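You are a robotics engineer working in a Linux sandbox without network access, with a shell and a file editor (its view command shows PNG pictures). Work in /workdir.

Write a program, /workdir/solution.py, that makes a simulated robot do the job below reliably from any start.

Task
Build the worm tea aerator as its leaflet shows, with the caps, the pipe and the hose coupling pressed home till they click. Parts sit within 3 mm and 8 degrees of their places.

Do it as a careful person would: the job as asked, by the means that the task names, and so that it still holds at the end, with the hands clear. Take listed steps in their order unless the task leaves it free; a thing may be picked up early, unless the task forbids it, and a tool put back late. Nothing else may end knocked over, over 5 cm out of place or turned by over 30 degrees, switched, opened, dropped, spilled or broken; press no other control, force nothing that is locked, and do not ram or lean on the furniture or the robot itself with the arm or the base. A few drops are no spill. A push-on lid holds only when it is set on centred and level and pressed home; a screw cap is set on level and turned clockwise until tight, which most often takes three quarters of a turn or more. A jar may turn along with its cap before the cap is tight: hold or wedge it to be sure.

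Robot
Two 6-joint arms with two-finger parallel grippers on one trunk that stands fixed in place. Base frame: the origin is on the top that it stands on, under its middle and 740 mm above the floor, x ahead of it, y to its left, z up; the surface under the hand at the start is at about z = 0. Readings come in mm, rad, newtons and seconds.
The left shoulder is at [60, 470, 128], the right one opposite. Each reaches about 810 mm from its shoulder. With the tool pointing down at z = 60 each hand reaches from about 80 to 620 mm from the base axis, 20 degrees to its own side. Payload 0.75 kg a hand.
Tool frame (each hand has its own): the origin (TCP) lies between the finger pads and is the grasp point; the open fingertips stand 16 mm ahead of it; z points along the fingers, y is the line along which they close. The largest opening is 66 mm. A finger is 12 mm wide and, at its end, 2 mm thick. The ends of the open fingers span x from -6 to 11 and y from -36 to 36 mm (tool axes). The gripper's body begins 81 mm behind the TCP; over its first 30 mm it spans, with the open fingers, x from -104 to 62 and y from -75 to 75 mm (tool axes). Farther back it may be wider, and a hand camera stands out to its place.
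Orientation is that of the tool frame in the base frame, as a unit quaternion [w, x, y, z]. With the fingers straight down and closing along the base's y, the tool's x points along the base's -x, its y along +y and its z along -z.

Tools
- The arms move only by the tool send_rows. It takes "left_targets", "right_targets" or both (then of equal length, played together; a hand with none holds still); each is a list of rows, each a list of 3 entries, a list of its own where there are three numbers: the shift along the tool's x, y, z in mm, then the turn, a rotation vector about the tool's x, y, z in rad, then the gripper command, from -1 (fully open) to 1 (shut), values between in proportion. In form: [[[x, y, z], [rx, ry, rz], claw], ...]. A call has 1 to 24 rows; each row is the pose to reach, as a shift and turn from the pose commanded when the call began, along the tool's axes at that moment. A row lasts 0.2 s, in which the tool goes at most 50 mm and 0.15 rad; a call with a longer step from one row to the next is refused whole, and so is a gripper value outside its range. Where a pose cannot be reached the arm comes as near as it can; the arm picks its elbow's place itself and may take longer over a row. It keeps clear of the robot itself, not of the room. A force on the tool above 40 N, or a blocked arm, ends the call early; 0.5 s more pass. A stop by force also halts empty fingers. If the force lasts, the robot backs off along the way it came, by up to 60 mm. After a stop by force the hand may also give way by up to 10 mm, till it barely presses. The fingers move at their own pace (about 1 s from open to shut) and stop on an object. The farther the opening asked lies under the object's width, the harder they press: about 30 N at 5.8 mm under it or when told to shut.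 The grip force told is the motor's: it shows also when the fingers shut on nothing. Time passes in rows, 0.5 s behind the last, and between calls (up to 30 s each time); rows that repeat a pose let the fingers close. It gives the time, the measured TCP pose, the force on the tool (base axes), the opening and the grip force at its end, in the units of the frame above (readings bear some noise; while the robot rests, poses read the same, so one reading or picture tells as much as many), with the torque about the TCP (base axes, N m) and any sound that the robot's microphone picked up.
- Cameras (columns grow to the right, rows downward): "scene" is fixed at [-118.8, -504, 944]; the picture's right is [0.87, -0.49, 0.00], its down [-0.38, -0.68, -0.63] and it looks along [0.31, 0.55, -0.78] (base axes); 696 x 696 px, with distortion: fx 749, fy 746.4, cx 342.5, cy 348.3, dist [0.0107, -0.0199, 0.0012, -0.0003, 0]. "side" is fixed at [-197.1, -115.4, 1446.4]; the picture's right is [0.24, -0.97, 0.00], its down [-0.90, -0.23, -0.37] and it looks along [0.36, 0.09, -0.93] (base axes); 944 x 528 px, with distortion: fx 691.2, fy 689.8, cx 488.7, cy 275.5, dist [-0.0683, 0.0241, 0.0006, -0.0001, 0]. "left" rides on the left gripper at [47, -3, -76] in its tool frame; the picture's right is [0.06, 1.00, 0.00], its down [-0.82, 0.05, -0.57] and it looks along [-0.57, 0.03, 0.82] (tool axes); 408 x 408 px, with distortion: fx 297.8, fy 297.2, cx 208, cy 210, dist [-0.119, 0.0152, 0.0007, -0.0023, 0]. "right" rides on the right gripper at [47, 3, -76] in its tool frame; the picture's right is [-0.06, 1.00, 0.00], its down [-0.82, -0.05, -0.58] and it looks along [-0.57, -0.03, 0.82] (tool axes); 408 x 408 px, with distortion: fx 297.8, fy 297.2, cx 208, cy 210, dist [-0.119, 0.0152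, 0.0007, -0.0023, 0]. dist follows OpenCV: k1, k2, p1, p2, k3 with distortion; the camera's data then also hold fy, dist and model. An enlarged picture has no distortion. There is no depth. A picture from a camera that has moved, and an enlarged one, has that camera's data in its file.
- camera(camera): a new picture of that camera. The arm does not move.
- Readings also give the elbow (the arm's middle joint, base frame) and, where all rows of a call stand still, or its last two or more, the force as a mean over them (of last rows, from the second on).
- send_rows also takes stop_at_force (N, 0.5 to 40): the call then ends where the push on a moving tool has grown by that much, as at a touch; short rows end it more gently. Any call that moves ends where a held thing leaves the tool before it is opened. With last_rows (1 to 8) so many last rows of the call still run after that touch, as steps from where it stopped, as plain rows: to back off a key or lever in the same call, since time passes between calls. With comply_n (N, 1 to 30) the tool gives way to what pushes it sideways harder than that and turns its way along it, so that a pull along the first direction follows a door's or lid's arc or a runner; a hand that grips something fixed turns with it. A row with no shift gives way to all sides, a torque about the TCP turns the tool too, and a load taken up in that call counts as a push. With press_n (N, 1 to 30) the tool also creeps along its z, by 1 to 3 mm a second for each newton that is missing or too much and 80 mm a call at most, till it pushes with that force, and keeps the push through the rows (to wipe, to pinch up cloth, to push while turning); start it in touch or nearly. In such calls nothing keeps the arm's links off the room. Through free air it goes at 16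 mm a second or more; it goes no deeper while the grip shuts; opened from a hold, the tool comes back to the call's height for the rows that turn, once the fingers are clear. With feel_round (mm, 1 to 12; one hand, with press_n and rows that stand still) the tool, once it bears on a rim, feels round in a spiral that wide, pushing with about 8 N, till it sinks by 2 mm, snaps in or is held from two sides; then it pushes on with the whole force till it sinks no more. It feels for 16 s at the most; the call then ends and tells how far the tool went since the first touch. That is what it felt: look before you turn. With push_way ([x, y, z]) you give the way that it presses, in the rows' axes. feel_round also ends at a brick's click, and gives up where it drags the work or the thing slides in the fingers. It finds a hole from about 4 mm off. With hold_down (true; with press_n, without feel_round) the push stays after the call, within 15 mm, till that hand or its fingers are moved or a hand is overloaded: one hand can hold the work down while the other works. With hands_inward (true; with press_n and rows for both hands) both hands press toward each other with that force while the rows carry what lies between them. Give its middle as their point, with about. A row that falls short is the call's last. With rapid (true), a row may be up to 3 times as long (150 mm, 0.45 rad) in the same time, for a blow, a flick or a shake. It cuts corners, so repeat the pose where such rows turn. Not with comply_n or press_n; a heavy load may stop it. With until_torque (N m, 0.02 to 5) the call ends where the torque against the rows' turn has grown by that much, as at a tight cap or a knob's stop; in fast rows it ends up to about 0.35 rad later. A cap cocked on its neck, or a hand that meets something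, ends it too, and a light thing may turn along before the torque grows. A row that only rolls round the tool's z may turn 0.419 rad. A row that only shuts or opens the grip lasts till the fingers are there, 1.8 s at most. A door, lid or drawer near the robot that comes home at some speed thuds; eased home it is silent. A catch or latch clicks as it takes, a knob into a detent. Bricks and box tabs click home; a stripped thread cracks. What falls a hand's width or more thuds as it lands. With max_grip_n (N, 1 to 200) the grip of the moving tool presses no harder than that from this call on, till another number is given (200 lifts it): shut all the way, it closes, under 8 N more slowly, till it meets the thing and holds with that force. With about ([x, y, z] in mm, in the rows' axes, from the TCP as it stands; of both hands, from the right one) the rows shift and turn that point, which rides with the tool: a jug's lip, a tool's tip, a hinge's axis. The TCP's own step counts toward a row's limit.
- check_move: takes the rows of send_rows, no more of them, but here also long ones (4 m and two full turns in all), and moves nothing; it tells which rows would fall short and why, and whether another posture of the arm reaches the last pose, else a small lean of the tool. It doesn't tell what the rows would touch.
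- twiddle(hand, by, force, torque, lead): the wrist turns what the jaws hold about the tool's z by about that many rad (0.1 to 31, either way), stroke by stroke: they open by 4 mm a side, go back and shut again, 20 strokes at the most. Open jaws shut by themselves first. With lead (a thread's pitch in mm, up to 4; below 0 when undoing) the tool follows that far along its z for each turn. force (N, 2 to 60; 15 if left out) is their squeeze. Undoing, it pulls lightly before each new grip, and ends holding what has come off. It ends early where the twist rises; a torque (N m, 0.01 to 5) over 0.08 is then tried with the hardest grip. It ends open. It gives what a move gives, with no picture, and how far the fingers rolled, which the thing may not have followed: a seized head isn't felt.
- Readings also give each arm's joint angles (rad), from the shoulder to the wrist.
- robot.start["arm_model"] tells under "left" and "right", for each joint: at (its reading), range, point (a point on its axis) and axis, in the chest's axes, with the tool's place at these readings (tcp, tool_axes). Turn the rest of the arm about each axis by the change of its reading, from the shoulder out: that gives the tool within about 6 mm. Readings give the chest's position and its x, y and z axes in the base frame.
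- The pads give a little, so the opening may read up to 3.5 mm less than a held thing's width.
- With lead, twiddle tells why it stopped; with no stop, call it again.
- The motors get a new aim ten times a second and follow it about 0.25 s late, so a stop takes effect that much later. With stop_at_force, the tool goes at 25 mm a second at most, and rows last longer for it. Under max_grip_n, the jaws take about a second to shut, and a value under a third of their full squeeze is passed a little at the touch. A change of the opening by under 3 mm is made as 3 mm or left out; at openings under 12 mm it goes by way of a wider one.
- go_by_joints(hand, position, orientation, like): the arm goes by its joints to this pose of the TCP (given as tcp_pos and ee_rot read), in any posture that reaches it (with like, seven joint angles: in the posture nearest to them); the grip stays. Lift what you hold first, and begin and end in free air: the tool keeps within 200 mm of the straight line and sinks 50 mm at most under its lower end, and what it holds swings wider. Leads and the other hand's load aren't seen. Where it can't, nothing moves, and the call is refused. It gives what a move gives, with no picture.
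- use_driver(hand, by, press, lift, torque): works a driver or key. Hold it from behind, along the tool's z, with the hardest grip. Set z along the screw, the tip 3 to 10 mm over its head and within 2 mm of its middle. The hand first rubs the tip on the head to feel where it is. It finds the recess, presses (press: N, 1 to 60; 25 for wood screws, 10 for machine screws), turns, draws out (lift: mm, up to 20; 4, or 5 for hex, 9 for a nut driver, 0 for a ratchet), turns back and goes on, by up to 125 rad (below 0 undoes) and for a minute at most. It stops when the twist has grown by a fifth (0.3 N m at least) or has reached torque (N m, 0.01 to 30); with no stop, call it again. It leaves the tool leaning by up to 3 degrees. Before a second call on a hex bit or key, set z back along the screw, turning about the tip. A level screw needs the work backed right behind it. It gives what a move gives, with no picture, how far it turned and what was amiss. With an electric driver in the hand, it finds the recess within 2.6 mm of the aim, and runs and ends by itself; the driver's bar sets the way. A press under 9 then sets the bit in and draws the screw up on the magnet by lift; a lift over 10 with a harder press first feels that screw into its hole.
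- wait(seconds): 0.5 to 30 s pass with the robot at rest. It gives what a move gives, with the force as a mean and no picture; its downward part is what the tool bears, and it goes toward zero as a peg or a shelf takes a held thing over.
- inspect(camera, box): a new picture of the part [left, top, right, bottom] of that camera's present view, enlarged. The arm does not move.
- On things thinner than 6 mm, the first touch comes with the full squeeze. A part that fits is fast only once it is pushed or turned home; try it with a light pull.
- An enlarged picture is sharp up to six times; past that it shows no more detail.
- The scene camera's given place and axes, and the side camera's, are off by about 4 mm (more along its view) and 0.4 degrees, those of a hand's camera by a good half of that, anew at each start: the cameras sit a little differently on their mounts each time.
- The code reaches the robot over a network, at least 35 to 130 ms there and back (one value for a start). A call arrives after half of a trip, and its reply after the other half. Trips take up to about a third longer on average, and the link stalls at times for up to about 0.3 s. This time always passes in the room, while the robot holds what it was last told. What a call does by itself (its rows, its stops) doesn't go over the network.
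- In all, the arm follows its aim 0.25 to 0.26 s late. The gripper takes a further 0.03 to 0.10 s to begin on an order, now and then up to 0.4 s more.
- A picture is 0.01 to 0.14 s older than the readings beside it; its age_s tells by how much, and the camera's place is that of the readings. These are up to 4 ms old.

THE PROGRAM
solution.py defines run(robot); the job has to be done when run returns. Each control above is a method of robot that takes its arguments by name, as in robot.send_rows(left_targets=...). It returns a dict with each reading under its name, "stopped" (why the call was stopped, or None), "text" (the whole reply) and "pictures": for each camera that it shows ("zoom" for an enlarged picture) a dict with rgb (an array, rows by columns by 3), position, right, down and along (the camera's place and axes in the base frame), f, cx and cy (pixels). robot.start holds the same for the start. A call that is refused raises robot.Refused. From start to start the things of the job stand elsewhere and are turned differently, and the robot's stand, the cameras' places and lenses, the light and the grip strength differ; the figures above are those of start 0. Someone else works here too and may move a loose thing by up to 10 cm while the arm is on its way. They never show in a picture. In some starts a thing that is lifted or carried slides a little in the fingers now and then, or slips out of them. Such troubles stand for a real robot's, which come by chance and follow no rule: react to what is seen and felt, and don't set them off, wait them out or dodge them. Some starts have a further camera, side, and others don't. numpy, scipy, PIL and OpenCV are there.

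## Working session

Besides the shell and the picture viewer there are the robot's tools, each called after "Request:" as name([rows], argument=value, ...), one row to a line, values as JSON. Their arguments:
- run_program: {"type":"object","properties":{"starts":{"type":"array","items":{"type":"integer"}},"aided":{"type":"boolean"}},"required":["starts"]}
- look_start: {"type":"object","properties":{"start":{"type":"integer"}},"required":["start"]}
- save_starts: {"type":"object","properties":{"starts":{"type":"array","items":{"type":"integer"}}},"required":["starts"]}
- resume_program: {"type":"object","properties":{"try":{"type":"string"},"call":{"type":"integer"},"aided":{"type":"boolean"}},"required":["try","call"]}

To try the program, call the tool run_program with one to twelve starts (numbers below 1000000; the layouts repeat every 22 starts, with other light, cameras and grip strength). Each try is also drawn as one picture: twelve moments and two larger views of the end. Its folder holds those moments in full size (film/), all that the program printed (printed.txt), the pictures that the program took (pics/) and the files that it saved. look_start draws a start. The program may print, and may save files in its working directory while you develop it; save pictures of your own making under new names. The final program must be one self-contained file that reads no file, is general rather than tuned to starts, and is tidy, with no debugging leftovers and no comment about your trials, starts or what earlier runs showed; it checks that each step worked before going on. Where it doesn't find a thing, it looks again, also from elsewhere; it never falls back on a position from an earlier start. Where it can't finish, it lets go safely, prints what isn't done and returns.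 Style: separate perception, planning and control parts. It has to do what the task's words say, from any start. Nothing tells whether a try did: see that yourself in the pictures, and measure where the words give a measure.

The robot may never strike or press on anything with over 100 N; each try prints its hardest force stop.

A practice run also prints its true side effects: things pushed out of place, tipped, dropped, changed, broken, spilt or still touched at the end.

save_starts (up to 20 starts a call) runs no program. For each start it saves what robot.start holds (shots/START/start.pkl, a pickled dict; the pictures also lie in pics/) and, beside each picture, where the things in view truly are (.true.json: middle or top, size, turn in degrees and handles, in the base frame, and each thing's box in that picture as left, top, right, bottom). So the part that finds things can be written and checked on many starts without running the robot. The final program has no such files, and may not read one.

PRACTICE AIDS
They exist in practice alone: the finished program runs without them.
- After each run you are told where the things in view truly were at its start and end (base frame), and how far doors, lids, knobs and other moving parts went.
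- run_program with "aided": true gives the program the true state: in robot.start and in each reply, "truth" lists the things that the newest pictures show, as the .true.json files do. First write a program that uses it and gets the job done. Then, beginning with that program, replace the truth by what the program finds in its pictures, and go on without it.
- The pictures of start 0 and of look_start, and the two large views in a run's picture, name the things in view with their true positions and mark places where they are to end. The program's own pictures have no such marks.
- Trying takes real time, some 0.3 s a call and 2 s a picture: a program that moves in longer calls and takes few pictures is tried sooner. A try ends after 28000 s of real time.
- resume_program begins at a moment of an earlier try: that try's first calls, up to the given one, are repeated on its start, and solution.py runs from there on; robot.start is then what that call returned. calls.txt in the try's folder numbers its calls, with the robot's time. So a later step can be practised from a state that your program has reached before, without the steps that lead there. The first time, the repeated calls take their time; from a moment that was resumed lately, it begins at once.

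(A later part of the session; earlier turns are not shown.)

```bash
cd /workdir; cat src/l_grasp.py
```

```text
from k_scene import *  # DEV

# ======================================================================================
# Planning: how to hold a part, take it and put it on
# ======================================================================================

PAD_MIDDLE = 2.0
FINGERTIPS = np.array([[6.5, 0, 15.7], [-2.0, 0, 15.7]])
LEANS = np.array([0, 10, 20, 30, 38, 45, 52, 59, -12, -24, -36]) * DEG
TURNING_LEANS = np.array([0, 20, 38, 45, 52, 70, 90, 110, 136, 141, -24, -38, -45, -70, -90, -110, -128, -134]) * DEG
RAISING_LEANS = np.array([38, 45, 52]) * DEG
HEADINGS = np.arange(-180, 180, 15) * DEG
ROLLS = np.r_[HEADINGS, np.array([-7.5, 7.5, -172.5, 172.5]) * DEG]         # about the axis of a part that lies
LIFT, HOVER, RELEASE, RAKE_GAP = 38.0, 22.0, 9.0, 12.0
# Ways to vary a grip: its extra cost, how deep and how high it takes the part, and the room that the open fingers leave.
GRIP_VARIANTS = ((0, 3, 0, 13), (0.1, 9, 0, 13), (0.5, 9, 1.5, 13), (0.9, 9, 0, 8), (1.3, 9, 3, 13), (1.5, 9, 1.5, 8),
                 (1.6, 11, 0, 11))


def grip(kind, lean, depth, rise=0.0):
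    """Tool pose in the part's frame: leaning against its axis, with the axis `depth` ahead of the TCP."""
    axes, pad = tool_axes(0, lean), np.array([PAD_MIDDLE, 0, depth])
    tips = ((FINGERTIPS - pad) @ axes.T)[:, 2]
    height = np.clip(kind.grip_best, kind.grip_low + 1.5 - min(tips.min(), 0), kind.half - 1.5 - max(tips.max(), 0))
    return pose(axes, UP * (height + rise * np.sign(math.cos(lean))) - axes @ pad)


def lean_of(hold):
    return math.atan2(hold[0, 2], -hold[2, 2])


def lifts(kind, frame, slants, blocks, slack):
    """First moves after the grip: the pipe is drawn out of its holder; all else takes one of the `slants` that leaves
    the part free, or goes straight up."""
    if kind is PIPE and abs(frame[2, 2]) > 0.9:
        return [frame[:3, 2] * np.sign(frame[2, 2]) * (LIFT + 20)]

    def free(slant):
        passed = placed([shifted(frame, slant * share) for share in np.linspace(0.15, 1, 6)], kind.balls)
        return clearance(passed, kind.balls[:, 3], blocks).min() + slack > 0
    return [*filter(free, slants), UP * LIFT]


def padded_hand(gap):
    """The hand's balls, with some room to spare around its body."""
    balls = hand_balls(gap)
    balls[:, 3] += np.clip(-balls[:, 2] / 25, 0, 3)
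    return balls


def strain(arm, q):
    """How awkward a posture is: twisted, near a joint's end, near full stretch or near a singular place."""
    wrist = arm.kinematics.chain(q)[1][3] - arm.kinematics.shoulder
    return (0.35 * q[3] ** 2 + 0.08 * q[5] ** 2 + 2 * ramp(arm.kinematics.spare(q), 0.25, 0.06) + 1.5 * ramp(q[4], 0.6, 0.25)
            + 1.5 * ramp(norm(wrist), 570, 598) + 2 * ramp(norm(wrist[:2]), 130, 50))


def past_body(arm, postures, gap):
    """How many of the postures in turn keep clear of the robot's own body, and the cost of coming near it."""
    room = room_along(arm, postures, padded_hand(gap), ROBOT_BODY)
    count = int(np.argmin(np.r_[room > -12, False]))
    if count > 1 and room[:count].min() < 12:
        count = arm.allowed(postures[:count], gap)
    return count, 3 * ramp(room.min(), 12, -9)


def cheapest(options, rest, limit=math.inf):
    """The best of (cost, option), under a limit, once `rest` has added its share; it returns (extra cost, plan) or None."""
    best = None
    for cost, option in sorted(options, key=lambda item: item[0]):
        if cost >= limit - 0.02:
            break
        found = rest(option)
        if found and cost + found[0] < limit:
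            best = found[1]
            limit = best.cost = cost + found[0]
    return best


def remembered(function):
    """A function of a pose that works out each answer only once."""
    answers = {}

    def recall(frame):
        key = (frame * [50, 50, 50, 2]).round().astype(int).tobytes()
        if key not in answers:
            answers[key] = function(frame)
        return answers[key]
    return recall


class Plan:
    """A tool pose to reach, with what goes with it."""

    def __init__(self, arm, tool, **details):
        self.arm, self.tool, self.cost = arm, tool, 0.0
        self.__dict__.update(details)


class Planner:
    """Chooses grasps and ways of putting down that the arm can reach without touching anything else."""

    def __init__(self, scene, arms):
        self.scene, self.arms = scene, arms
        self.parked_arms = {}
        for arm in arms:
            links = LINK_SHARES @ arm.kinematics.chain(arm.kinematics.posture(parked(arm)))[1][1:4]
            self.parked_arms[arm] = [Block(pose(None, middle), (radius, radius)) for middle, radius in zip(links, LINK_RADII)]
            self.parked_arms[arm].append(Block(parked(arm) @ pose(None, (-20, 0, -92)), (88, 78, 108)))

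    def things(self, arm, without=None):
        """Obstacles for an arm: those of the scene, and the other arm, which is parked while this one works."""
        return self.scene.things(without) + self.parked_arms[self.arms[arm is self.arms[0]]]

    def way(self, arm, tool, held=None):
        """Postures that lead to a tool pose, with a part in the hand or none."""
        goal = None if tool is None else arm.kinematics.posture(tool, margin=0.03, spare=3.0, bent=0.15)
        for margin in () if goal is None else (14.0, 7.0, 3.0):
            found = route(arm, goal, self.load(arm, held), self.scene.floors() + self.things(arm), margin)
            if found:
                return found
        raise NoWay('no clear way')

    def viewpoint(self, arm, point, distance=185.0, spare=25.0, held=None, avoid=()):
        """A clear tool pose with a slanting view of the point, from another side than the poses to `avoid`."""
        blocks, options = self.things(arm), []
        balls = self.load(arm, held)
        for extra, swerve, lean in itertools.product((0, 45, 100), np.arange(-180, 180, 30) * DEG, (-10, 5, 20, 35)):
            tool = viewing_pose(arm, point, distance + extra, bearing(arm, point) + swerve, lean * DEG, 0.4 if held else 0.18)
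            q = arm.kinematics.posture(tool)
            if q is not None:
                again = sum(3 * ramp(norm(difference(tool, other)[3:]), 1.0, 0.3) for other in avoid)
                options.append((strain(arm, q) + extra / 70 + ((lean - 8) / 25) ** 2 + again, (tool, q)))

        def rest_of(option):
            tool, q = option
            if room_along(arm, [q], balls, blocks + self.scene.floors())[0] < 16:
                return None
            eye = carry(tool, arm.mount[:3, 3])
            sight = point + unit(eye - point) * np.arange(spare + 12, norm(eye - point), 8)[:, None]
            return 2 * ramp(clearance(sight[None], np.zeros(len(sight)), blocks)[0], 12, 0), Plan(arm, tool)
        plan = cheapest(options, rest_of)
        return plan and plan.tool

    @staticmethod
    def load(arm, held):
        """The balls that ride on the tool."""
        if not held:
            return hand_balls(arm.gap)
        return np.r_[hand_balls(arm.gap), np.c_[carry(held.frame, held.kind.balls[:, :3]), held.kind.balls[:, 3]]]

    @staticmethod
    def postures(arm, tools):
        """Postures for tool poses, as far as each is in reach and near the one before."""
        found = []
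        for tool in tools:
            q = arm.kinematics.posture(tool)
            if q is None or found and np.abs(q - found[-1]).max() > 0.8:
                break
            found.append(q)
        return found

    def taking(self, arm, part, use, leans, near=None, without=None, limit=math.inf):
        """The best grasp of a part. `use(grip)` plans what is done with it next; `near` is a posture to stay close to."""
        kind, rest, use = part.kind, self.scene.resting(part), remembered(use)
        floors, own = self.scene.floors(), Part(kind, rest).blocks()
        things = [block for block in self.things(arm, without or part) if block not in ROBOT_BODY]
        toward = -UP if abs(rest[2, 2]) < 0.999 else level(bearing(arm, part.middle))
        headings = ROLLS if abs(rest[2, 2]) < 0.5 else HEADINGS
        frames = [framed(rest[:3, 3], side * rest[:3, 2], toward) @ pose(turn_z(heading))
                  for side in ((1, -1) if kind.either_way else (1,)) for heading in headings]
        options = []
        for lean in leans:
            hold = grip(kind, lean, 9)
            for frame in frames:
                tool = frame @ hold
                q = arm.kinematics.posture(tool) if tool[2, 2] < -0.5 and abs(tool[2, 1]) < 0.5 else None
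                if q is not None and use(hold):
                    cost = strain(arm, q) + 4 * tool[2, 1] ** 2 + (0 if near is None else min(sweep(arm, q, near) / 200, 0.7))
                    cost += sum(1.5 * ramp(norm(difference(tool, other)[3:]), 0.7, 0.2) for other in part.tried_grasps)
                    options.append((cost + use(hold).cost, (frame, lean)))

        def rest_of(option):
            frame, lean = option
            for extra, depth, rise, spare in GRIP_VARIANTS:
                hold = grip(kind, lean, depth, rise)
                if depth < 6 and (kind.grip_high - kind.grip_low < 30 or not use(hold)):
                    continue
                tool, opening = frame @ hold, min(kind.width + spare, WIDE_OPEN)
                back = unit(0.25 * UP - tool[:3, 2])
                way = self.postures(arm, [shifted(tool, back * d) for d in np.linspace(0, kind.stand_off, 5)])
                if len(way) < 5:
                    return None
                hand = padded_hand(opening)
                if room_along(arm, way[:1], hand, floors)[0] + part.slack < 0.7:
                    continue
                room = room_along(arm, way, hand, things).min() + part.slack
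                if room < -12:
                    return None
                if room < 1.5 or room_along(arm, way, hand, own).min() < 0.5:
                    continue
                plan = Plan(arm, tool, part=part, grip=hold, rest=rest, opening=opening, back=back, lean=lean)
                return self.lifting(plan, way, things, extra + 1.5 * ramp(room, 8, 1.5))
            return None
        return cheapest(options, rest_of, limit)

    def lifting(self, plan, way, things, cost):
        """Complete a grasp, whose `way` in is free of things, with a lift that the robot's own body allows."""
        arm, part, hand = plan.arm, plan.part, padded_hand(plan.opening)
        cramped = room_along(arm, way[:1], hand, ROBOT_BODY)[0] < 12
        slants = [plan.back * part.kind.stand_off, LIFT * (UP + 0.6 * level(bearing(arm, part.middle)))] if cramped else []
        for lift in lifts(part.kind, plan.tool @ inverse(plan.grip), slants, things + self.scene.floors(), part.slack):
            lifted = self.postures(arm, [plan.tool, shifted(plan.tool, lift)])[1:]
            if lifted and room_along(arm, lifted, hand, things)[0] + part.slack > 1.5:
                count, awkward = past_body(arm, [way[-1], way[0], *lifted], plan.opening)
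                if count != 2:
                    plan.lift = lift
                    return count == 3 and (cost + awkward, plan)
        return None

    def raking(self, arm, part):
        """The best way to push a part toward a freer place with the fingertips."""
        kind, rest, hand, tip = part.kind, self.scene.resting(part), padded_hand(RAKE_GAP), FINGERTIPS.mean(0)
        around, own = self.things(arm, part) + self.scene.floors(), Part(kind, rest).blocks()
        things = [block for block in around if block not in ROBOT_BODY]
        foot, options = rest[:3, 3] - UP * kind.depth(rest[:3, 2]), []
        for heading, length in itertools.product(HEADINGS, (30, 60)):
            stroke = level(heading) * length
            passed = placed([shifted(rest, stroke * share) for share in np.linspace(0, 1, 7)], kind.balls)
            room = clearance(passed, kind.balls[:, 3], around)
            if room.min() < room[0] - 2 or not self.scene.on_bench(foot + stroke):
                continue
            crowding = self.crowding(arm, kind, (foot + stroke)[None] * [1, 1, 0], part)[1][0]
            for swerve, lean in itertools.product(HEADINGS[::2], (0, 12, 24, 36)):
                axes = tool_axes(bearing(arm, foot) + swerve, lean * DEG)
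                q = arm.kinematics.posture(pose(axes, foot - axes @ tip))
                if q is not None:
                    trailing = ramp(-axes[:, 2] @ level(heading), 0.1, 0.6)       # such fingertips ride over the part
                    options.append((crowding + 0.3 * strain(arm, q) + 2 * trailing, (stroke, axes)))

        def rest_of(option):
            stroke, axes = option
            back = unit(0.25 * UP - axes[:, 2]) * kind.stand_off
            for height in (5.0, BOARD_TOP + 4):
                starts = [pose(axes, foot + UP * height - unit(stroke) * d - axes @ tip) for d in np.arange(12, 130, 3)]
                tool = starts[np.argmax(clearance(placed(starts, hand), hand[:, 3], own) > 4)]
                moves = [back, back / 2, 0 * UP, stroke / 3, stroke * 2 / 3, stroke, stroke + back]
                way = self.postures(arm, [shifted(tool, move) for move in moves])
                if (len(way) == len(moves) and height < 1.6 * (rest[2, 3] - foot[2])
                        and room_along(arm, way, hand, things).min() > 1 and room_along(arm, way[:3], hand, own).min() > 2):
                    count, awkward = past_body(arm, way, RAKE_GAP)
                    return count == len(way) and (0.2 * awkward, Plan(arm, tool, tip=tip, back=back, stroke=stroke))
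            return None
        return cheapest(options, rest_of)

    def putting(self, arm, kind, hold, target, travel=0.0, presses=False, without=None, near=None, rating=None):
        """The best way to bring a part, held with the tool at `hold` in its frame, down onto a target pose.

        The part may be turned about the vertical, at the cost of `rating(pose)`. It slides `travel` mm from the first
        touch; where the hand cannot follow so far, it is let go `drop` mm early."""
        floors, things = self.scene.floors(), self.things(arm, without)
        above = max(travel + HOVER, (kind.depth(-target[:3, 2]) - (target[:3, :3] @ hold[:3, 3])[2]) + 28)
        heights = np.linspace(above, 0, int(above / 7) + 2)
        most = 0.0 if presses else max(travel - 22, 0.0)
        hand = padded_hand(min(kind.width + RELEASE, WIDE_OPEN))
        options = []
        for heading in HEADINGS + bearing(arm, target[:3, 3]):
            frame = pose(turn_z(heading) @ target[:3, :3], target[:3, 3])
            tool = frame @ hold
            q = arm.kinematics.posture(shifted(tool, UP * above)) if tool[2, 2] < -0.48 else None
            if q is not None:
                give = np.abs(arm.yielding(q, carry(inverse(hold), kind.mouth), -UP * (30 if presses else 10)))
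                cost = strain(arm, q) + 12 * (give[3] + give[5]) + (0 if near is None else min(sweep(arm, q, near) / 100, 1.5))
                options.append((cost, tool))

        def rest_of(tool):
            way = self.postures(arm, [shifted(tool, UP * h) for h in heights])
            room = room_along(arm, way, hand, things)
            free = (room > 1.0) & (room_along(arm, way, hand, floors) > 0.7)
            count = int(np.argmin(np.r_[free, False]))
            if not count or heights[count - 1] > most:
                return None
            while count > 1 and room[count - 1] < 3 and heights[count - 2] <= most and heights[count - 1] > 0:
                count -= 1
            drop = heights[count - 1]
            extra = drop / 25 + ramp(room[:count].min(), 4, 1) + (rating(tool @ inverse(hold)) if rating else 0)
            return extra < math.inf and (extra, Plan(arm, tool, drop=drop, above=above))
        return cheapest(options, rest_of)

    def seating(self, arm, seat, hold, without=None, near=None):
        """The best way onto a seat; grips that hide the part's mouth or tip it out of the picture cost more."""
        awkward = 0.7 * ((lean_of(hold) - seat.kind.lean) / seat.kind.lean_spread) ** 2
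        plan = awkward < 4 and self.putting(arm, seat.kind, hold, pose(None, carry(self.scene.base, seat.frame[:3, 3])),
                                            seat.travel, seat.clicks, without, near)
        if plan:
            plan.cost += awkward
        return plan

    def crowding(self, arm, kind, points, without=None):
        """For places on the bench: the room around a part there, and a cost for want of room or of easy reach."""
        things = self.things(arm, without)
        room = clearance(points[:, None] + UP * 6, np.zeros(1), things + self.scene.floors()[1:], kind.radius + 70) - kind.radius
        headroom = clearance(points[:, None] + UP * 110, np.zeros(1), things, enough=150.0)
        reach = norm((points - arm.kinematics.shoulder)[:, :2], axis=1)
        return room, 3 * ramp(room, 65, 12) ** 2 + 2 * ramp(headroom, 150, 60) + ((reach - 370) / 150) ** 2

    def free_spots(self, arm, kind, near, without=None):
        """Bare places of the bench with room around and above them and within easy reach, the handiest first."""
        points = Grid(20.0, (80, 480), (-540, 541)).points(0).reshape(-1, 3)
        room, cost = self.crowding(arm, kind, points, without)
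        cost += norm((points - near)[:, :2], axis=1) / 400
        cost[(room < 12) | ~self.scene.on_bench(points)] = math.inf
        found = []
        while cost.min() < math.inf and len(found) < 3:
            found.append(points[np.argmin(cost)])
            cost[norm(points - found[-1], axis=1) < 70] = math.inf
        return found

    def shelving(self, arm, kind, near, without=None):
        """A function that plans how to set a held part down near a point: upright, or else lying and easy to take."""
        spots = self.free_spots(arm, kind, near, without)
        seat = min((seat for seats in STEPS for seat in seats if seat.kind is kind), key=lambda seat: seat in self.scene.built)

        def standing(hold, spot, posture=None):
            return self.putting(arm, kind, hold, pose(None, spot + UP * kind.half), without=without, near=posture)

        @remembered
        def onward(hold):
            """What follows when the part is taken from lying: the pipe is stood up, all else goes on its seat."""
            return standing(hold, spots[0]) if kind is PIPE else self.seating(arm, seat, hold, without)

        @remembered
        def handiness(frame):
            around = self.things(arm, without) + self.scene.floors()[1:]
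            if clearance(carry(frame, kind.balls[None, :, :3]), kind.balls[:, 3], around)[0] < 5:
                return math.inf
            plan = self.taking(arm, Part(kind, frame), onward, RAISING_LEANS, without=without)
            return 0.5 + plan.cost if plan else math.inf

        def plan_for(hold, posture=None):
            lean, plans = lean_of(hold), []
            for spot in spots:
                if abs(lean) < 62 * DEG:
                    plans.append(standing(hold, spot, posture))
                if 28 * DEG < abs(lean) < 152 * DEG and not any(plans):
                    lying = framed(spot + UP * kind.radius, EX, -UP * np.sign(lean))
                    plans.append(self.putting(arm, kind, hold, lying, without=without, near=posture, rating=handiness))
            return min(filter(None, plans), key=lambda plan: plan.cost + 0.15 * plans.index(plan), default=None)
        return plan_for

    def best_taking(self, parts, use, leans, chosen):
        """The best grasp of any of the parts, by the arm `chosen` or by either.

        Parts on the deck go first, and those that have given trouble last."""
        best, limit = None, math.inf
        pairs = [(norm((part.middle - arm.kinematics.shoulder)[:2]), arm, part) for part in parts for arm in self.arms]
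        for reach, arm, part in sorted(pairs, key=lambda pair: abs(pair[0] - 350)):
            if chosen in (None, arm) and reach < 760:
                handicap = part.failures - 5 * (self.scene.ground(part.middle) == DECK)
                plan = self.taking(arm, part, use(arm, part), leans, chosen and chosen.q, limit=limit - handicap)
                if plan:
                    best, limit = plan, plan.cost + handicap
        return best

    def direct(self, parts, seat, chosen=None):
        """The best grasp from which one of the parts can go straight onto the seat."""
        return self.best_taking(parts, lambda arm, part: lambda hold: self.seating(arm, seat, hold, part), LEANS, chosen)

    def staging(self, parts, chosen=None):
        """The best grasp with which one of the parts can be set down elsewhere, more handily."""
        return self.best_taking(parts, lambda arm, part: self.shelving(arm, part.kind, part.middle, part),
                                TURNING_LEANS, chosen)

    def thumbing(self, seat, height, busy):
        """The best way to set the fingertips on a part that stands `height` above its seat; the `busy` arm is preferred.

        A part that does not click is then pushed down by `depth`, as far as the hand can follow it."""
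        point, hand = carry(self.scene.base, seat.pressed_at + UP * height), hand_balls(seat.gap)
        travel = 0.0 if seat.clicks else height
        depths = np.r_[-HOVER - seat.top + seat.pressed_at[2], np.linspace(0, travel, int(travel / 7) + 2)]
        options = []
        for arm, lean, heading in itertools.product(self.arms, (0, 12, 24, 36), HEADINGS):
            axes, tip = tool_axes(heading, lean * DEG), FINGERTIPS[0] if lean else FINGERTIPS.mean(0)
            tool = pose(axes, point - axes @ tip)
            q = arm.kinematics.posture(shifted(tool, -UP * depths[0]))
            if q is not None:
                options.append((strain(arm, q) + lean / 30 + 0.5 * (arm is not busy), Plan(arm, tool, tip=tip)))

        def rest_of(plan):
            way = self.postures(plan.arm, [shifted(plan.tool, -UP * depth) for depth in depths])
            free = room_along(plan.arm, way, hand, self.things(plan.arm, seat)) > 0.5
            count = int(np.argmin(np.r_[free, False]))
            plan.depth = depths[count - 1]
            return count > 1 and plan.depth >= min(travel, 10) and ((travel - plan.depth) / 40, plan)
        return cheapest(options, rest_of)
```

```bash
cd /workdir; cat src/n_job.py src/o_trouble.py src/devtrace.py
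```

```text
from m_hand import *  # DEV

# ======================================================================================
# The job
# ======================================================================================

BASE_LOOKOUTS = ((430, -60), (400, -78), (470, -45), (320, -62))                               # reach, degrees outward
SURVEY = ((450, -70), (450, -45), (330, -72), (330, -35), (330, 0), (170, -65), (170, 0))
BASE_VIEWS = ((300, 0, 0, 0.2), (270, 0.7, 5, 0.15), (270, -0.7, 5, 0.15), (230, 0, 25, 0.15), (240, 0, -5, 0.1),
              (330, 0, 20, 0.15))                                                   # distance, swerve, lean, off axis
SEARCH_SPOTS = [np.array([x, y, 10.0]) for x in (110, 270, 420) for y in (-520, -350, -175, 0, 175, 350, 520)]
PATIENCE = 20                   # troubles at one seat; a hopeless one counts as seven
MOST_SLACK = 3.0                # where no grasp is found, the fingers may come nearer to things by up to this much
MISHAPS = (Trouble, ArithmeticError, LookupError, ValueError, cv2.error)       # a picture may also defy the reckoning


class Survey:
    """The first look at the bench from high above, which also calibrates the arms."""

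    def __init__(self, arms, scene):
        self.arms, self.scene = arms, scene

    @staticmethod
    def glide(arm, tool):
        """Go to a pose above everything. Returns whether it is in reach."""
        q = arm.kinematics.posture(tool)
        if q is not None:
            arm.follow([q], pace=45, free=False)
        return q is not None

    @staticmethod
    def look(arm):
        view = arm.look()
        if arm.mount_score < 0.88:
            measure_mount(arm, view)
        return view

    def lookout(self, arm):
        """A picture that shows the base, and the base's fit in it."""
        for reach, degrees in BASE_LOOKOUTS:
            if self.glide(arm, polar(arm, reach, degrees, 265, -5)):
                view = self.look(arm)
                fit = search_base(view, self.scene.base_shape)
                if fit:
                    return view, fit
        raise Trouble('the base is not in sight')

    def sight_base(self, arm):
        """Find the base and look at it from several sides. Returns the sightings and the first picture."""
        scene, (first, fit) = self.scene, self.lookout(arm)
        middle = fit.frame[:3, 3] + UP * 50
        corners = carry(fit.frame, [1.2 * post + UP * z for post in POSTS for z in (20, POST_TOP)])
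        if scene.base is None:
            scene.base = levelled(fit.frame)
        guess = min((fit.frame @ pose(turn_z(k * math.pi / 2)) for k in range(4)),
                    key=lambda frame: norm(difference(frame, scene.base)[3:]))
        sightings = [Sighting(first, fit_base(first, scene.base_shape, guess, reach=3) or fit, whole=True)]
        for distance, swerve, lean, off_axis in BASE_VIEWS:
            tool = viewing_pose(arm, middle, distance, bearing(arm, middle) + swerve, lean * DEG, off_axis)
            lowest = 230 if abs(tool[1, 3] - middle[1]) > 170 else 190
            if self.glide(arm, shifted(tool, UP * max(lowest - tool[2, 3], 0))):
                view = arm.look(corners)
                found = fit_base(view, scene.base_shape, guess, reach=60)
                if found:
                    sightings.append(Sighting(view, found, whole=True))
        self.glide(arm, polar(arm, *BASE_LOOKOUTS[0], 265, -5))
        return sightings, first

    def run(self):
        scene, sightings, views = self.scene, [], []
        scene.base, scene.loose = None, []
        for arm in self.arms:
            arm.pin()
            if arm.tool[2, 3] < 270:
                arm.follow([arm.kinematics.raised(arm.q, 280 - arm.tool[2, 3])], pace=45, free=False)
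        for arm in self.arms:
            self.glide(arm, parked(arm))
        for arm in self.arms:
            found, first = self.sight_base(arm)
            sightings += found
            views.append(first)
            for reach, degrees in SURVEY:
                if self.glide(arm, polar(arm, reach, degrees, 260, -15 if reach < 400 else -8)):
                    views.append(self.look(arm))
            self.glide(arm, parked(arm))
        scene.calibrate(self.arms, sightings)
        misses = [norm(sighting.frame()[:3, 3] - scene.base[:3, 3]) for sighting in sightings]
        note('misses', np.sort(misses))  # DEV
        if sum(miss < 5 for miss in misses) < max(len(misses) - 2, 7):
            raise Trouble('the views of the base do not agree')
        scene.furnish([view.arm.place_view(view) for view in views])
        for kinds in (SEARCH_ORDER[:1], SEARCH_ORDER[1:]):
            for view in views:
                scene.observe(view, kinds)
        scene.calibrate(self.arms, sightings)
        scene.furnish([view.arm.place_view(view) for view in views])
        scene.loose += [Part(PIPE, frame) for frame in scene.holders()]
        note('survey', ' '.join('%s(%d,%d,%d;%d;%.1f)' % (p.kind.name, *p.middle.round(), round(angle_between(p.axis, UP) / DEG), p.sharpness) for p in scene.loose))  # DEV


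class Job:
    """Fills the seats one by one, and copes with what goes wrong."""

    def __init__(self, robot):
        self.ear = Ear()
        self.arms = [Arm(robot, side, self.ear) for side in ('left', 'right')]
        self.scene = Scene()
        self.planner = Planner(self.scene, self.arms)
        self.hands = Hands(self.arms, self.scene, self.planner)
        self.search_poses = []
        self.to_do = [seat for seats in STEPS for seat in seats]

    # ---- looking for things

    def scan(self, point):
        """A wide look at a place, from another side than before; None where there is no way to one."""
        hands = self.hands
        if not hands.held and abs(point[1]) > 90:
            hands.use(self.arms[int(point[1] < 0)])
        if not hands.held:
            hands.arm.claw = claw_for(WIDE_OPEN)
        earlier = [tool for place, tool in self.search_poses if norm(place - point) < 60][-3:]
        try:
            view = hands.look_at(point, 300.0, 60.0, earlier)
        except NoWay:
            return None
        self.search_poses.append((point, view.tool))
        return view

    def search(self, kind, places, looks=None):
        """Look twice at each of some places, then over the whole bench, until a part of this kind shows up."""
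        known = self.scene.parts(kind)
        spots = [place * [1, 1, 0] + UP * 10 for place in places] * 2
        spots += sorted(SEARCH_SPOTS, key=lambda spot: norm(spot - places[0]))
        for view in filter(None, map(self.scan, spots[:looks])):
            self.scene.observe(view)
            if kind is PIPE and not self.scene.parts(PIPE):
                self.scene.find_pipe(view)
            note('   searched', [tuple(p.middle.round().astype(int).tolist()) for p in self.scene.parts(kind)])  # DEV
            if any(part not in known for part in self.scene.parts(kind)):
                return

    def search_base(self):
        shifts = np.array([(0, 0, 60), (0, 0, 60), (0, 80, 60), (0, -80, 60), (-80, 0, 60), (80, 0, 60)])
        return any(map(self.scene.find_base, filter(None, map(self.scan, self.scene.base[:3, 3] + shifts))))

    def clearest(self, kind):
        """As many parts of a kind as are still needed: those seen most clearly, but none that has failed too often."""
        parts = sorted((part for part in self.scene.parts(kind) if part.failures < 5), key=lambda part: -part.sharpness)
        return parts[:sum(seat.kind is kind for seat in self.to_do)]

    def candidates(self, kind):
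        """The parts to choose from. If none is left, the search begins with those that may have been misread."""
        if not self.clearest(kind):
            doubtful = [part for part in self.scene.loose if part not in self.clearest(part.kind)]
            for part in doubtful:
                self.scene.forget(part)
            self.search(kind, [part.middle for part in doubtful] + [self.scene.base[:3, 3]])
        if not self.clearest(kind):
            raise Hopeless(f'no {kind.name} is to be seen')
        return self.clearest(kind)

    # ---- building

    def fetch(self, seat):
        """Take a part for the seat. One that lies badly, or one that is in its way, is first set down elsewhere;
        one that cannot be grasped at all is pushed to a freer place."""
        planner, hands = self.planner, self.hands
        for _ in range(6):
            parts = self.candidates(seat.kind)
            neighbours = [other for other in self.scene.loose if other.kind not in (seat.kind, PIPE) and other.failures < 3
                          and any(norm(other.middle - part.middle) < 60 + other.kind.size for part in parts)]
            direct = planner.direct(parts, seat)
            first = direct or planner.staging(parts) or planner.staging(neighbours)
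            part = first.part if first else min(parts, key=lambda part: part.failures)
            part.failures += 1
            stuck = not first and part.slack == MOST_SLACK
            if not first:
                part.slack = min(part.slack + MOST_SLACK / 2, MOST_SLACK)
            stuck = stuck or dev_rake(part)  # DEV
            note('take', part.kind.name, part.middle, part.axis, *([first.arm.side, 'lean', first.lean / DEG, 'cost', first.cost] if first else ['NO PLAN']), '' if direct else 'staging')  # DEV
            hands.use(first.arm if first else self.arms[int(part.middle[1] < 0)])
            hands.examine(part)
            if stuck:
                raise Missing(part.kind, hands.rake(part))
            if part in parts and hands.take(lambda: planner.direct([part], seat, hands.arm)):
                return
            if first and not direct and hands.take(lambda: planner.staging([part], hands.arm)):
                hands.set_down().failures = part.failures
        raise Trouble(f'no {seat.kind.name} can be taken')

    def get_clear(self, trouble):
        """After a trouble, free the hand from what it may touch. Returns the kind and place of a part that it has lost."""
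        hands, arm = self.hands, self.hands.arm
        held, seat = hands.held, hands.threaded
        place = held and carry(arm.tool, held.frame[:3, 3])
        lost = held and (isinstance(trouble, Slip) or not arm.holds(held.kind.width))
        if lost or seat:
            hands.let_go()
        hemmed_in = isinstance(trouble, NoWay) and arm.tool[2, 3] < 220
        if lost or seat or hemmed_in or isinstance(trouble, Bump):
            arm.rise(seat.travel + HOVER if seat else LIFT)
        return (held.kind, [place]) if lost and not seat else None

    def recover(self, trouble, seat):
        """Get the hand clear after a trouble, and look at what may have changed."""
        lost = self.get_clear(trouble)
        if isinstance(trouble, (Lost, Bump)) and not self.search_base() and self.hands.held:
            self.hands.set_down()                       # it blocks the view
            self.search_base()
        held = self.hands.held
        if lost and lost[0] is seat.kind and norm((lost[1][0] - carry(self.scene.base, seat.frame[:3, 3]))[:2]) < 15:
            self.scene.set_built(seat)                  # it may have fallen into place
        elif lost:
            self.search(*lost, looks=5)
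        elif isinstance(trouble, Missing):
            self.search(trouble.kind, [trouble.place], looks=3)
        elif held and not isinstance(trouble, Lost):
            held.troubles += 1
            if held.troubles >= (4 if held.kind is PIPE else 2):
                self.hands.set_down()

    def fill(self, seat):
        """Fill a seat, trying again after troubles. Returns whether its part is home."""
        scene, hands = self.scene, self.hands
        trouble, presses, patience = None, 0, PATIENCE
        self.ear.clicked = False
        while patience > 0:
            try:
                if trouble:
                    last, trouble = trouble, None
                    self.recover(last, seat)
                if hands.held and hands.held.kind is not seat.kind:
                    hands.set_down()
                if seat not in scene.built:
                    if not hands.held:
                        self.fetch(seat)
                    hands.slide_home(seat, *hands.thread(seat))
                height = hands.height_over(seat)
                clicked = self.ear.clicked
                note('done', seat.kind.name, clicked, height)  # DEV
                if height is None and not (clicked and seat.clicks):
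                    scene.set_built(seat, False)
                    raise Missing(seat.kind, carry(scene.base, seat.frame[:3, 3]))
                home = clicked if seat.clicks else height < 3
                if home or presses == 4:
                    return home
                hands.press_from_above(seat, height)
                presses += 1
            except MISHAPS as caught:
                note_trouble(caught)  # DEV
                trouble = caught
                patience -= 7 if isinstance(trouble, Hopeless) else 1
        raise trouble

    def survey(self):
        """Survey the bench, anew if the views do not make sense."""
        for tries_left in (2, 1, 0):
            try:
                return Survey(self.arms, self.scene).run()
            except MISHAPS:
                note_trouble(sys.exc_info()[1])  # DEV
                self.scene.base = None
                if not tries_left:
                    raise

    def build(self):
        """Fill the seats in the leaflet's order, as long as each part at least goes on."""
        shoulder = self.arms[0].kinematics.shoulder
        for seats in STEPS:
            if STEPS.index(seats) not in MINE.get('steps', range(8)): continue  # DEV
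            for seat in sorted(seats, key=lambda seat: -norm(carry(self.scene.base, seat.frame[:3, 3]) - shoulder)):
                if len(self.scene.built) < MINE.get('built', 0): self.scene.set_built(seat)  # DEV
                if self.fill(seat):
                    self.to_do.remove(seat)

    def withdraw(self, trouble):
        """Put down what the hand still holds, and take it away from the work."""
        hands = self.hands
        for tries_left in (3, 2, 1, 0) if self.scene.base is not None else ():
            try:
                if trouble:
                    self.get_clear(trouble)
                if hands.held and tries_left:
                    hands.set_down()
                elif hands.held:
                    hands.lower_and_let_go()
                return hands.park()
            except MISHAPS as caught:
                note_trouble(caught)  # DEV
                trouble = caught


def run(robot):
    dev_prepare(robot)  # DEV
    job, trouble = Job(robot), None
    dev_start(job)  # DEV
    try:
        job.survey()
        job.build()
    except Exception as caught:         # whatever it is, the hand has to let go and get clear
        note_trouble(caught)  # DEV
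        trouble = caught
        print(f'Stopped: {trouble}.')
    job.withdraw(trouble)
    left = ', '.join([seat.kind.name for seat in job.to_do] + ['a part whose catch has let go'] * job.ear.undone)
    print(f'Not in place or not clicked home: {left}.' if left else 'The aerator is built.')
    dev_end(job)  # DEV
# ======================================================================================
# What may go wrong
# ======================================================================================


class Trouble(Exception):
    """A step did not go as planned; the scene has to be looked at anew."""


class Bump(Trouble):
    """The hand has met something."""


class Slip(Trouble):
    """The part has left the fingers."""


class NoWay(Trouble):
    """There is no clear way to a pose."""


class Missing(Trouble):
    """A part is not at the place where it was."""

    def __init__(self, kind, place):
        super().__init__(f'the {kind.name} is not where it was')
        self.kind, self.place = kind, place


class Hopeless(Trouble):
    """A part shows nowhere on the bench, or lies where the fingers cannot get at it."""


class Lost(Trouble):
    """The base is not where it was."""
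import pickle,time,numpy as np
np.set_printoptions(precision=2,suppress=True,linewidth=170)
LOG=dict(views=[],moves=[],calls=[],notes=[]); NOW=[0.0]; T0=time.time()
import json,os,sys
DEV=json.load(open('/workdir/tmp/dev.json')) if os.path.exists('/workdir/tmp/dev.json') else {}
KNOWN=('stops so far','left_','right_','time_s','chest','left joints','right joints')
def note(*a):
    s=' '.join(('%.2f'%x if isinstance(x,(float,np.floating)) else str(x)) for x in a)
    open('trace.txt','a').write('%6.1f c%d v%d %s\n'%(NOW[0],len(LOG['calls'])+len(LOG['views']),len(LOG['views'])-1,s))
def trace(arm,name,reply):
    NOW[0]=reply.get('time_s',0)
    LOG['calls'].append(dict(side=arm.side,t=NOW[0],read_q=arm.read_q,force=arm.force,gap=arm.gap,squeeze=arm.squeeze,torque=np.array(reply[arm.side+'_ft_torque']),truth=reply.get('truth')))
    extra=[l for l in reply['text'].split('\n') if not l.startswith(KNOWN)]
    if extra: note('   [%s %s] %s'%(arm.side,name,' | '.join(extra)))
def trace_move(arm,start,last,going,free):
    LOG['moves'].append(dict(side=arm.side,t=NOW[0],start=start,goal=last,q=arm.q,going=going,free=free,trim=arm.lag_trim.copy(),lags=arm.lags(last)))
def trace_view(view,reply):
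    pic={k:v for k,v in list(reply['pictures'].values())[0].items() if k!='rgb'}
    view.index=len(LOG['views'])
    LOG['views'].append(dict(side=view.arm.side,pic=pic,bench=view.bench_colour,read_q=view.read_q,gap=view.gap,frame=view.frame,tool=view.tool,truth=reply.get('truth'),marks=[],t=NOW[0]))
def mark(view,name,frame,*rest):
    if hasattr(view,'index') and LOG['views']: LOG['views'][view.index]['marks'].append((name,frame,*[[(x,y,p,pr) for (x,y,pr),p in zip(r.solids,r.paints)] if hasattr(r,'solids') else r for r in rest]))
def dump(**k):
    pickle.dump(dict(LOG,**k),open('log.pkl','wb'))
import cProfile,pstats
PROF=cProfile.Profile(time.process_time) if DEV.get('profile') else None
import traceback
MINE=dict(DEV,**DEV.get(os.getcwd().split('start')[-1],{}))
def note_trouble(e):
    note('TROUBLE',type(e).__name__,e)
    if not any(c.__name__=='Trouble' for c in type(e).__mro__): note('CRASH',traceback.format_exc())
def dev_start(job):
    """faults: [what, kind, nth, value]; drop = open the fingers part way through the carry, base = false belief, weak = no push"""
    if PROF: PROF.enable()
    H,F,G=job.hands,[list(f) for f in MINE.get('faults',[])],job.hands.take.__func__.__globals__
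    if MINE.get('built',0)>=8:
        for s in G['STEPS'][0]+G['STEPS'][1]: job.scene.set_built(s)
    if 'prebuilt' in MINE:
        for s in sum(G['STEPS'][:MINE['prebuilt']],[]): job.scene.set_built(s); job.to_do.remove(s)
        MINE['steps']=range(MINE['prebuilt'],8)
    def due(what):
        for f in F:
            if f[0]==what and H.held and H.held.kind.name==f[1] and sum(s.kind is H.held.kind for s in job.scene.built)==f[2]:
                F.remove(f); note('FAULT',f); return f
    travel,press=H.travel,H.press
    def travel2(tool):
        f=due('base')
        if f: job.scene.base=G['nudged'](job.scene.base,np.array(f[3],float)); tool=G['shifted'](tool,np.array(f[3][:3],float))
        f=due('drop')
        if f:
            arm=H.arm; way=[arm.q]+H.planner.way(arm,tool,H.held); L=np.r_[0,np.cumsum([G['sweep'](arm,a,b) for a,b in zip(way,way[1:])])]
            q=np.array([np.interp(f[3]*L[-1],L,c) for c in np.array(way).T])
            arm.follow([w for w,l in zip(way[1:],L[1:]) if l<f[3]*L[-1]]+[q]); claw=arm.claw; note('FAULT drop at',arm.tool[:3,3])
            arm.set_gap(H.held.kind.width+12); arm.send([arm.commanded]*3); arm.claw=claw; arm.send([arm.commanded]); arm.commanded=arm.read_tool if 0 else arm.commanded
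            raise G['Slip']('injected')
        travel(tool)
    H.travel=travel2
    H.press=lambda tool,point: False if due('weak') else press(tool,point)
def dev_rake(part):
    todo=MINE.setdefault('rake',[])
    if part.kind.name in todo: todo.remove(part.kind.name); note('FAULT rake'); return True
def dev_end(job):
    if PROF: PROF.disable(); PROF.dump_stats('prof.out')
    note('END cpu %.0f real %.0f'%(time.process_time(),time.time()-T0))
    dump(arms={a.side: (a.errors, a.mount_error, a.told_mount) for a in job.arms})
def dev_prepare(robot):
    for side in ('left','right'):
        if side not in robot.start['pictures']:
            r=robot.camera(camera=side); robot.start['pictures'][side]=r['pictures'][side]
    if 'left_joint angles' not in robot.start: robot.start.update({k:v for k,v in robot.wait(seconds=0.5).items() if k!='pictures'})
```

```bash
cd /workdir; cat src/m_hand.py
```

```text
from l_grasp import *  # DEV

# ======================================================================================
# Control: taking parts and putting them on, guided by the hand's camera
# ======================================================================================

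MOST_PUSH = 33.0
LAST_PUSH = 4.0                 # stays while the fingers open; a catch may pop if it is unloaded with a jerk
# Aims in mm along the line of sight, where the camera judges least well. The near side comes first: the arm gives way
# outward at a touch, which draws a part on from there and jams it from beyond.
PROBES = (0, -1.5, -3, 0, 1.5, 3)


class Held:
    """A part in the fingers; `frame` is its pose in the tool frame."""

    def __init__(self, kind, frame):
        self.kind, self.troubles = kind, 0
        self.place(frame)

    def place(self, frame):
        axis = unit(frame[:3, 2])
        self.frame = framed(frame[:3, 3], axis, np.cross(EY, axis))

    @property
    def mouth(self):
        return carry(self.frame, self.kind.mouth)

    def refit(self, view):
        """Measure how the part sits in the fingers, and hide it in the picture. Returns whether it shows."""
        axes, expected = view.tool[:3, :3], view.tool @ self.frame

        def tried(guess, slack):
            belief = (guess, firmness([slack, 0.5, slack], [0.02, 0.04 * slack, 0.02], axes))
            return Fit([view], self.kind.held_shape, guess, (5 * slack, 3.5 * slack, 6, 4, 2.5, 2), belief)

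        def rating(fit):
            return basket_score(view, fit) if self.kind is BASKET else fit.even_score
        fit = tried(expected, 2.0)
        if self.kind is BASKET:
            nearer = unit(np.cross(axes[:, 1], expected[:3, 2]))
            fits = [tried(shifted(expected, nearer * a + expected[:3, 2] * b), 1.4) for a in (-3, 0, 3) for b in (-4, 0, 4)]
            fit = max(fits, key=rating)
        if rating(fit) < 0.6:
            slides = np.arange(0, min(2 * self.kind.half + 1, 45), 4 if self.kind is BASKET else 6)
            for slid, pitch in itertools.product(slides, (0, -0.1, 0.1, -0.25, 0.25, -0.5, 0.5)):
                other = tried(nudged(expected, np.r_[-UP * slid, axes[:, 1] * pitch]), 4.0)
                fit = other if rating(other) > rating(fit) + 0.08 and other.count > 40 else fit
        mark(view, 'held ' + self.kind.name, fit.frame, fit.score, fit.count)  # DEV
        note('   held', fit.score, fit.count, difference(inverse(view.tool) @ fit.frame, self.frame) * [1, 1, 1, 57, 57, 57])  # DEV
        shows = max(fit.score, rating(fit)) > 0.42
        if shows:
            self.place(inverse(view.tool) @ fit.frame)
        view.covered = np.maximum(view.covered, footprint(view, self.kind.shape, view.tool @ self.frame))
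        return shows


class Hands:
    """The skills of both arms; one works at a time."""

    def __init__(self, arms, scene, planner):
        self.arms, self.scene, self.planner = arms, scene, planner
        self.arm, self.held = arms[0], None
        self.threaded = None            # the seat whose post or socket the held part is on

    def use(self, arm):
        """Let this arm work, with the other one out of its way."""
        if arm is not self.arm:
            self.park()
            self.arm = arm

    def park(self):
        if norm(self.arm.tool[:3, 3] - parked(self.arm)[:3, 3]) > 30:
            self.travel(parked(self.arm))

    def travel(self, tool):
        way = self.planner.way(self.arm, tool, self.held)
        self.arm.lag_trim *= 0.5
        self.arm.follow(way, pause=1)

    def look_at(self, point, distance=185.0, spare=25.0, avoid=()):
        self.travel(self.planner.viewpoint(self.arm, point, distance, spare, self.held, avoid))
        view = self.arm.look()
        if self.held:
            self.held.refit(view)
        return view

    def examine(self, part):
        """A close look at a part and what is around it, from a second side if the first leaves doubt."""
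        scene, sides = self.scene, []
        for _ in range(2):
            view = self.look_at(part.middle, 150 + 1.5 * part.kind.size, part.kind.size, sides)
            sides.append(view.tool)
            for board in scene.boards:
                if board.covers(part.middle, 40):
                    board.refit(view)
            seen = scene.observe(view)
            if part in scene.loose and part.kind not in (PIPE, BASKET) and (part not in seen or part.merit < 1.05):
                seen += scene.observe(self.arm.look(part.kind.corners(part.frame, 18)), [part.kind], thorough=True)
                note('   enlarged', part.merit, part.middle, part.axis)  # DEV
            if part in seen or part in scene.loose and scene.follow(view, part):
                return
            if part not in scene.loose:
                break
        scene.forget(part)
        raise Missing(part.kind, part.middle)

    def approach(self, planning):
        """Bring the open fingers before a part, `planning` the grasp anew while it is seen to lie otherwise.

        Returns the plan, or None if there is none, and how far the part lies from where the plan has it."""
        arm = self.arm
        for tries_left in (2, 1, 0):
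            plan = planning()
            if not plan:
                return None, None
            part = plan.part
            part.tried_grasps.append(plan.tool)
            arm.claw = claw_for(plan.opening)
            self.travel(shifted(plan.tool, plan.back * part.kind.stand_off))
            if not self.scene.follow(arm.look(), part):
                raise Trouble(f'the {part.kind.name} has moved')
            shift = part.middle - plan.rest[:3, 3]
            tilt = angle_between(self.scene.resting(part)[:3, 2], plan.rest[:3, 2])
            note('   near look', shift, tilt / DEG, 'lean', plan.lean / DEG)  # DEV
            if norm(shift) < 4 and tilt < 7 * DEG or not tries_left:
                return plan, shift
            part.tried_grasps.pop()

    def take(self, planning):
        """Grasp a part and lift it. Returns whether a grasp could be planned."""
        plan, shift = self.approach(planning)
        if not plan:
            return False
        arm, part = self.arm, plan.part
        tool, pad = shifted(plan.tool, shift), np.array([PAD_MIDDLE, 0, 9.0])
        arm.settle(shifted(tool, plan.back * 14), pad, 1.5)
        arm.line(tool, pace=5.0, free=False)
        for _ in range(2):
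            miss = carry(arm.tool, pad) - carry(tool, pad)
            note('   grasp miss', miss)  # DEV
            if norm(miss) > 1.5:
                arm.line(shifted(tool, -np.clip(miss, -1.5, 1.5) * 0.4), pace=5.0, free=False)
        in_hand = inverse(arm.tool) @ tool @ inverse(plan.grip)
        arm.set_gap(part.kind.width - part.kind.squeeze)
        note('   gap', arm.gap, 'squeeze', arm.squeeze)  # DEV
        if not arm.holds(part.kind.width):
            arm.set_gap(plan.opening)
            arm.line(shifted(tool, plan.back * part.kind.stand_off), free=False)
            raise Trouble(f'the fingers did not close on the {part.kind.name}')
        in_hand[1, 3] = 0.0
        self.held = Held(part.kind, in_hand)
        self.scene.take_away(part)
        arm.line(shifted(tool, plan.lift), pace=9.0, free=False)
        return True

    def rake(self, part):
        """Push a part that cannot be grasped where it lies; returns the place where it should be afterwards."""
        arm, plan = self.arm, self.planner.raking(self.arm, part)
        if not plan:
            raise Hopeless(f'the {part.kind.name} lies where the fingers cannot get at it')
        note('   rake', plan.tool[:3, 3], 'z', plan.tool[:3, 2], 'x', plan.tool[:3, 0], 'stroke', plan.stroke, 'cost', plan.cost)  # DEV
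        arm.claw = claw_for(RAKE_GAP)
        self.travel(shifted(plan.tool, plan.back))
        arm.settle(shifted(plan.tool, plan.back / 2), plan.tip, 1.5)
        arm.line(plan.tool, pace=5.0, free=False)
        self.scene.forget(part)
        arm.line(shifted(plan.tool, plan.stroke), pace=4.0, free=False)
        note('   raked', arm.tool[:3, 3] - plan.tool[:3, 3], 'force', arm.force)  # DEV
        arm.line(shifted(plan.tool, plan.stroke + plan.back), free=False)
        return part.middle + plan.stroke

    def sight_held(self):
        """A picture in which the held part is measured."""
        view = self.arm.look()
        if not self.arm.holds(self.held.kind.width):
            raise Slip(f'the {self.held.kind.name} has left the fingers')
        if not self.held.refit(view):
            raise Trouble(f'the {self.held.kind.name} does not show clearly in the fingers')
        return view

    def let_go(self):
        if self.threaded:
            self.scene.set_built(self.threaded)
        width, self.held, self.threaded = self.held.kind.width, None, None
        self.arm.set_gap(width + RELEASE)

    def set_down(self):
        """Put the held part on a bare place of the bench; returns it."""
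        arm, held, kind = self.arm, self.held, self.held.kind
        shelving, plan = self.planner.shelving(arm, kind, arm.tool[:3, 3]), None
        for _ in range(2):
            plan = shelving(inverse(held.frame), arm.q if plan else None) or plan
            if not plan:
                raise Trouble(f'no place to set the {kind.name} down')
            self.travel(shifted(plan.tool, UP * plan.above))
            frame = plan.tool @ held.frame
            held.refit(arm.look())
            if angle_between((plan.tool @ held.frame)[:3, 2], frame[:3, 2]) < 4 * DEG:
                break
        frame = plan.tool @ held.frame
        tool = shifted(plan.tool, UP * (kind.depth(frame[:3, 2]) - frame[2, 3]))
        arm.settle(shifted(tool, UP * 9), held.frame[:3, 3], 1.5)
        arm.line(shifted(tool, -UP * 0.7), pace=3.5, free=False)
        part = Part(kind, arm.tool @ held.frame, sharpness=2.0)
        note('   set down', part.middle, part.axis, 'force', arm.force)  # DEV
        self.scene.loose.append(part)
        self.let_go()
        arm.line(shifted(tool, UP * plan.above), free=False)
        return part

    def lower_and_let_go(self):
        """Put the held part on whatever lies under it."""
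        self.arm.feel_down()
        self.let_go()
        self.arm.rise(LIFT)

    def tool_for(self, frame):
        """The tool pose, nearest to the present one, that has the held part at this pose."""
        axes = self.arm.tool[:3, :3]
        axes = swing(axes @ self.held.frame[:3, 2], frame[:3, 2]) @ axes
        return pose(axes, frame[:3, 3] - axes @ self.held.frame[:3, 3])

    def thread(self, seat):
        """Bring the held part over its seat and start it on; returns the tool pose for home and the plan."""
        arm, held, planned = self.arm, self.held, self.held.frame
        plan = self.planner.seating(arm, seat, inverse(planned))
        if not plan:
            raise Trouble(f'no way to put the {seat.kind.name} on')
        note('   seating lean', lean_of(inverse(held.frame)) / DEG, 'drop', plan.drop, 'q', arm.kinematics.posture(plan.tool), 'cost', plan.cost)  # DEV
        self.travel(shifted(plan.tool, UP * (seat.travel + HOVER)))

        def offset():
            """Of the part's mouth from where it first meets its post or socket."""
            return carry(arm.tool, held.mouth) - carry(entry, seat.kind.mouth)
        for attempt, probe in enumerate(PROBES):
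            for look in range(4):
                view = self.sight_held()
                if norm(difference(held.frame, planned) / [9, 9, 9, 0.2, 0.2, 0.2]) > 1:
                    raise Trouble(f'the {seat.kind.name} has slid in the fingers')
                base = self.scene.refit_base(view, doubt=2.0 if look or attempt else 6.0)
                entry = shifted(base @ seat.frame, UP * seat.travel)
                note('   over seat', offset())  # DEV
                if norm(offset()[:2]) < 2.5 + abs(probe) and offset()[2] < 15:
                    break
                arm.settle(shifted(self.tool_for(entry), UP * 8), held.mouth, 1.5, pace=7.0)
            sight = unit(entry[:3, 3] - arm.lens().eye) * [1, 1, 0]
            short = 0.0 if seat.clicks else 0.8 * ramp(norm(sight), 0.6, 0.85)
            aim = shifted(self.tool_for(entry), (probe - short) * unit(sight))
            arm.settle(shifted(aim, UP * 3), held.mouth, 0.75, pace=4.0)
            note('   settled', offset())  # DEV
            arm.line(shifted(aim, -UP * 8), pace=3.0, free=False)
            note('   sunk', offset(), 'force', arm.force, 'sight', unit(carry(arm.tool, held.mouth) - arm.lens().eye))  # DEV
            if seat.clicks and -4.5 < offset()[2] < -1.5:
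                arm.push(arm.straight(shifted(aim, -UP * 7))[-1], held.mouth, [-UP * force for force in (4, 8, 11, 11)])
                note('   pushed', offset(), 'force', arm.force)  # DEV
            elif offset()[2] < -4.5 and not seat.clicks:
                self.sight_held()
                note('   seen', offset())  # DEV
            if offset()[2] < -4.5:
                self.threaded = seat
                return self.tool_for(shifted(entry, offset() * [0.5, 0.5, 0] - UP * seat.travel)), plan
            arm.line(shifted(aim, UP * 12), pace=6.0, free=False)
        raise Trouble(f'the {seat.kind.name} does not go on')

    def press(self, tool, point):
        """Push down on a point of the tool with a growing force until there is a click. Returns whether there was."""
        arm = self.arm
        q = arm.kinematics.posture(tool, margin=0.0, spare=0.5, bent=0.05)
        last = 0
        for most in (8, 14, 20, 25, 30, 34, 38, 42):
            if arm.ear.clicked or norm(arm.force) > MOST_PUSH:
                break
            arm.push(q, point, [-UP * force for force in np.linspace(last, most, 4)[1:]])
            note('   press', most, carry(arm.tool, point) - carry(tool, point), difference(arm.tool, tool)[3:] / DEG, 'force', arm.force)  # DEV
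            last = most
        arm.push(q, point, [-UP * force for force in np.linspace(last, LAST_PUSH, 8)])
        return arm.ear.clicked

    def slide_home(self, seat, home, plan):
        """Slide or press the threaded part onto its seat, let go and draw back. One that has stayed on top is kept."""
        arm, held = self.arm, self.held
        goal = carry(home, held.mouth)
        if seat.clicks:
            arm.line(home, pace=3.5, free=False)
            if not self.press(home, held.mouth):
                self.sight_held()
                note('   no click', carry(arm.tool, held.mouth) - goal)  # DEV
                if carry(arm.tool, held.mouth)[2] - goal[2] > seat.travel - 3:
                    self.threaded = None
                    arm.line(shifted(home, UP * plan.above), free=False)
                    raise Trouble(f'the {seat.kind.name} has not gone on')
        else:
            arm.line(shifted(home, UP * (plan.drop + 8)), pace=10.0, free=False)
            arm.line(shifted(home, UP * (plan.drop + 0.7)), pace=4.0, free=False)
        note('   down', plan.drop, carry(arm.tool, held.mouth) - goal, 'force', arm.force)  # DEV
        self.let_go()
        arm.line(shifted(home, UP * plan.above), free=False)

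    def press_from_above(self, seat, height):
        """Bring a part that stands `height` above its seat down with the fingertips."""
        plan = self.planner.thumbing(seat, height, self.arm)
        if not plan:
            raise Trouble(f'no way to press on the {seat.kind.name}')
        note('   thumbing', plan.arm.side, 'lean', math.acos(-plan.tool[2, 2]) / DEG, 'depth', plan.depth, 'cost', plan.cost)  # DEV
        self.use(plan.arm)
        arm, axes, over = self.arm, plan.tool[:3, :3], seat.top - seat.pressed_at[2]
        arm.set_gap(max(seat.gap, 20))
        self.travel(shifted(plan.tool, UP * (HOVER + over)))
        base = self.scene.refit_base(arm.look(), base_shape(self.scene.built, seat, height))
        tool = pose(axes, carry(base, seat.pressed_at + UP * height) - axes @ plan.tip)
        arm.set_gap(seat.gap)
        arm.settle(shifted(tool, UP * (5 + over)), plan.tip, 0.9, pace=6.0)
        arm.line(shifted(tool, -UP * plan.depth), pace=3.0, free=False)
        note('   thumb', carry(arm.tool, plan.tip) - carry(tool, plan.tip), 'force', arm.force)  # DEV
        if seat.clicks:
            self.press(tool, plan.tip)
        arm.line(shifted(tool, UP * (HOVER + over)), free=False)
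        arm.set_gap(max(seat.gap, 40))

    def height_over(self, seat):
        """Look at a seat, from up to three sides: how far its part stands above it, or None if it is not on."""
        scene, sides = self.scene, []
        for raised in (10, 10 + seat.travel / 2, 10 + seat.travel / 2):
            middle = carry(scene.base, seat.frame[:3, 3]) + UP * raised
            view = self.look_at(middle, 185 + raised + seat.kind.half, 25 + raised + seat.kind.half, sides)
            sides.append(view.tool)
            height = scene.height_over(view, seat)
            if height is not None:
                return height
        return None
```

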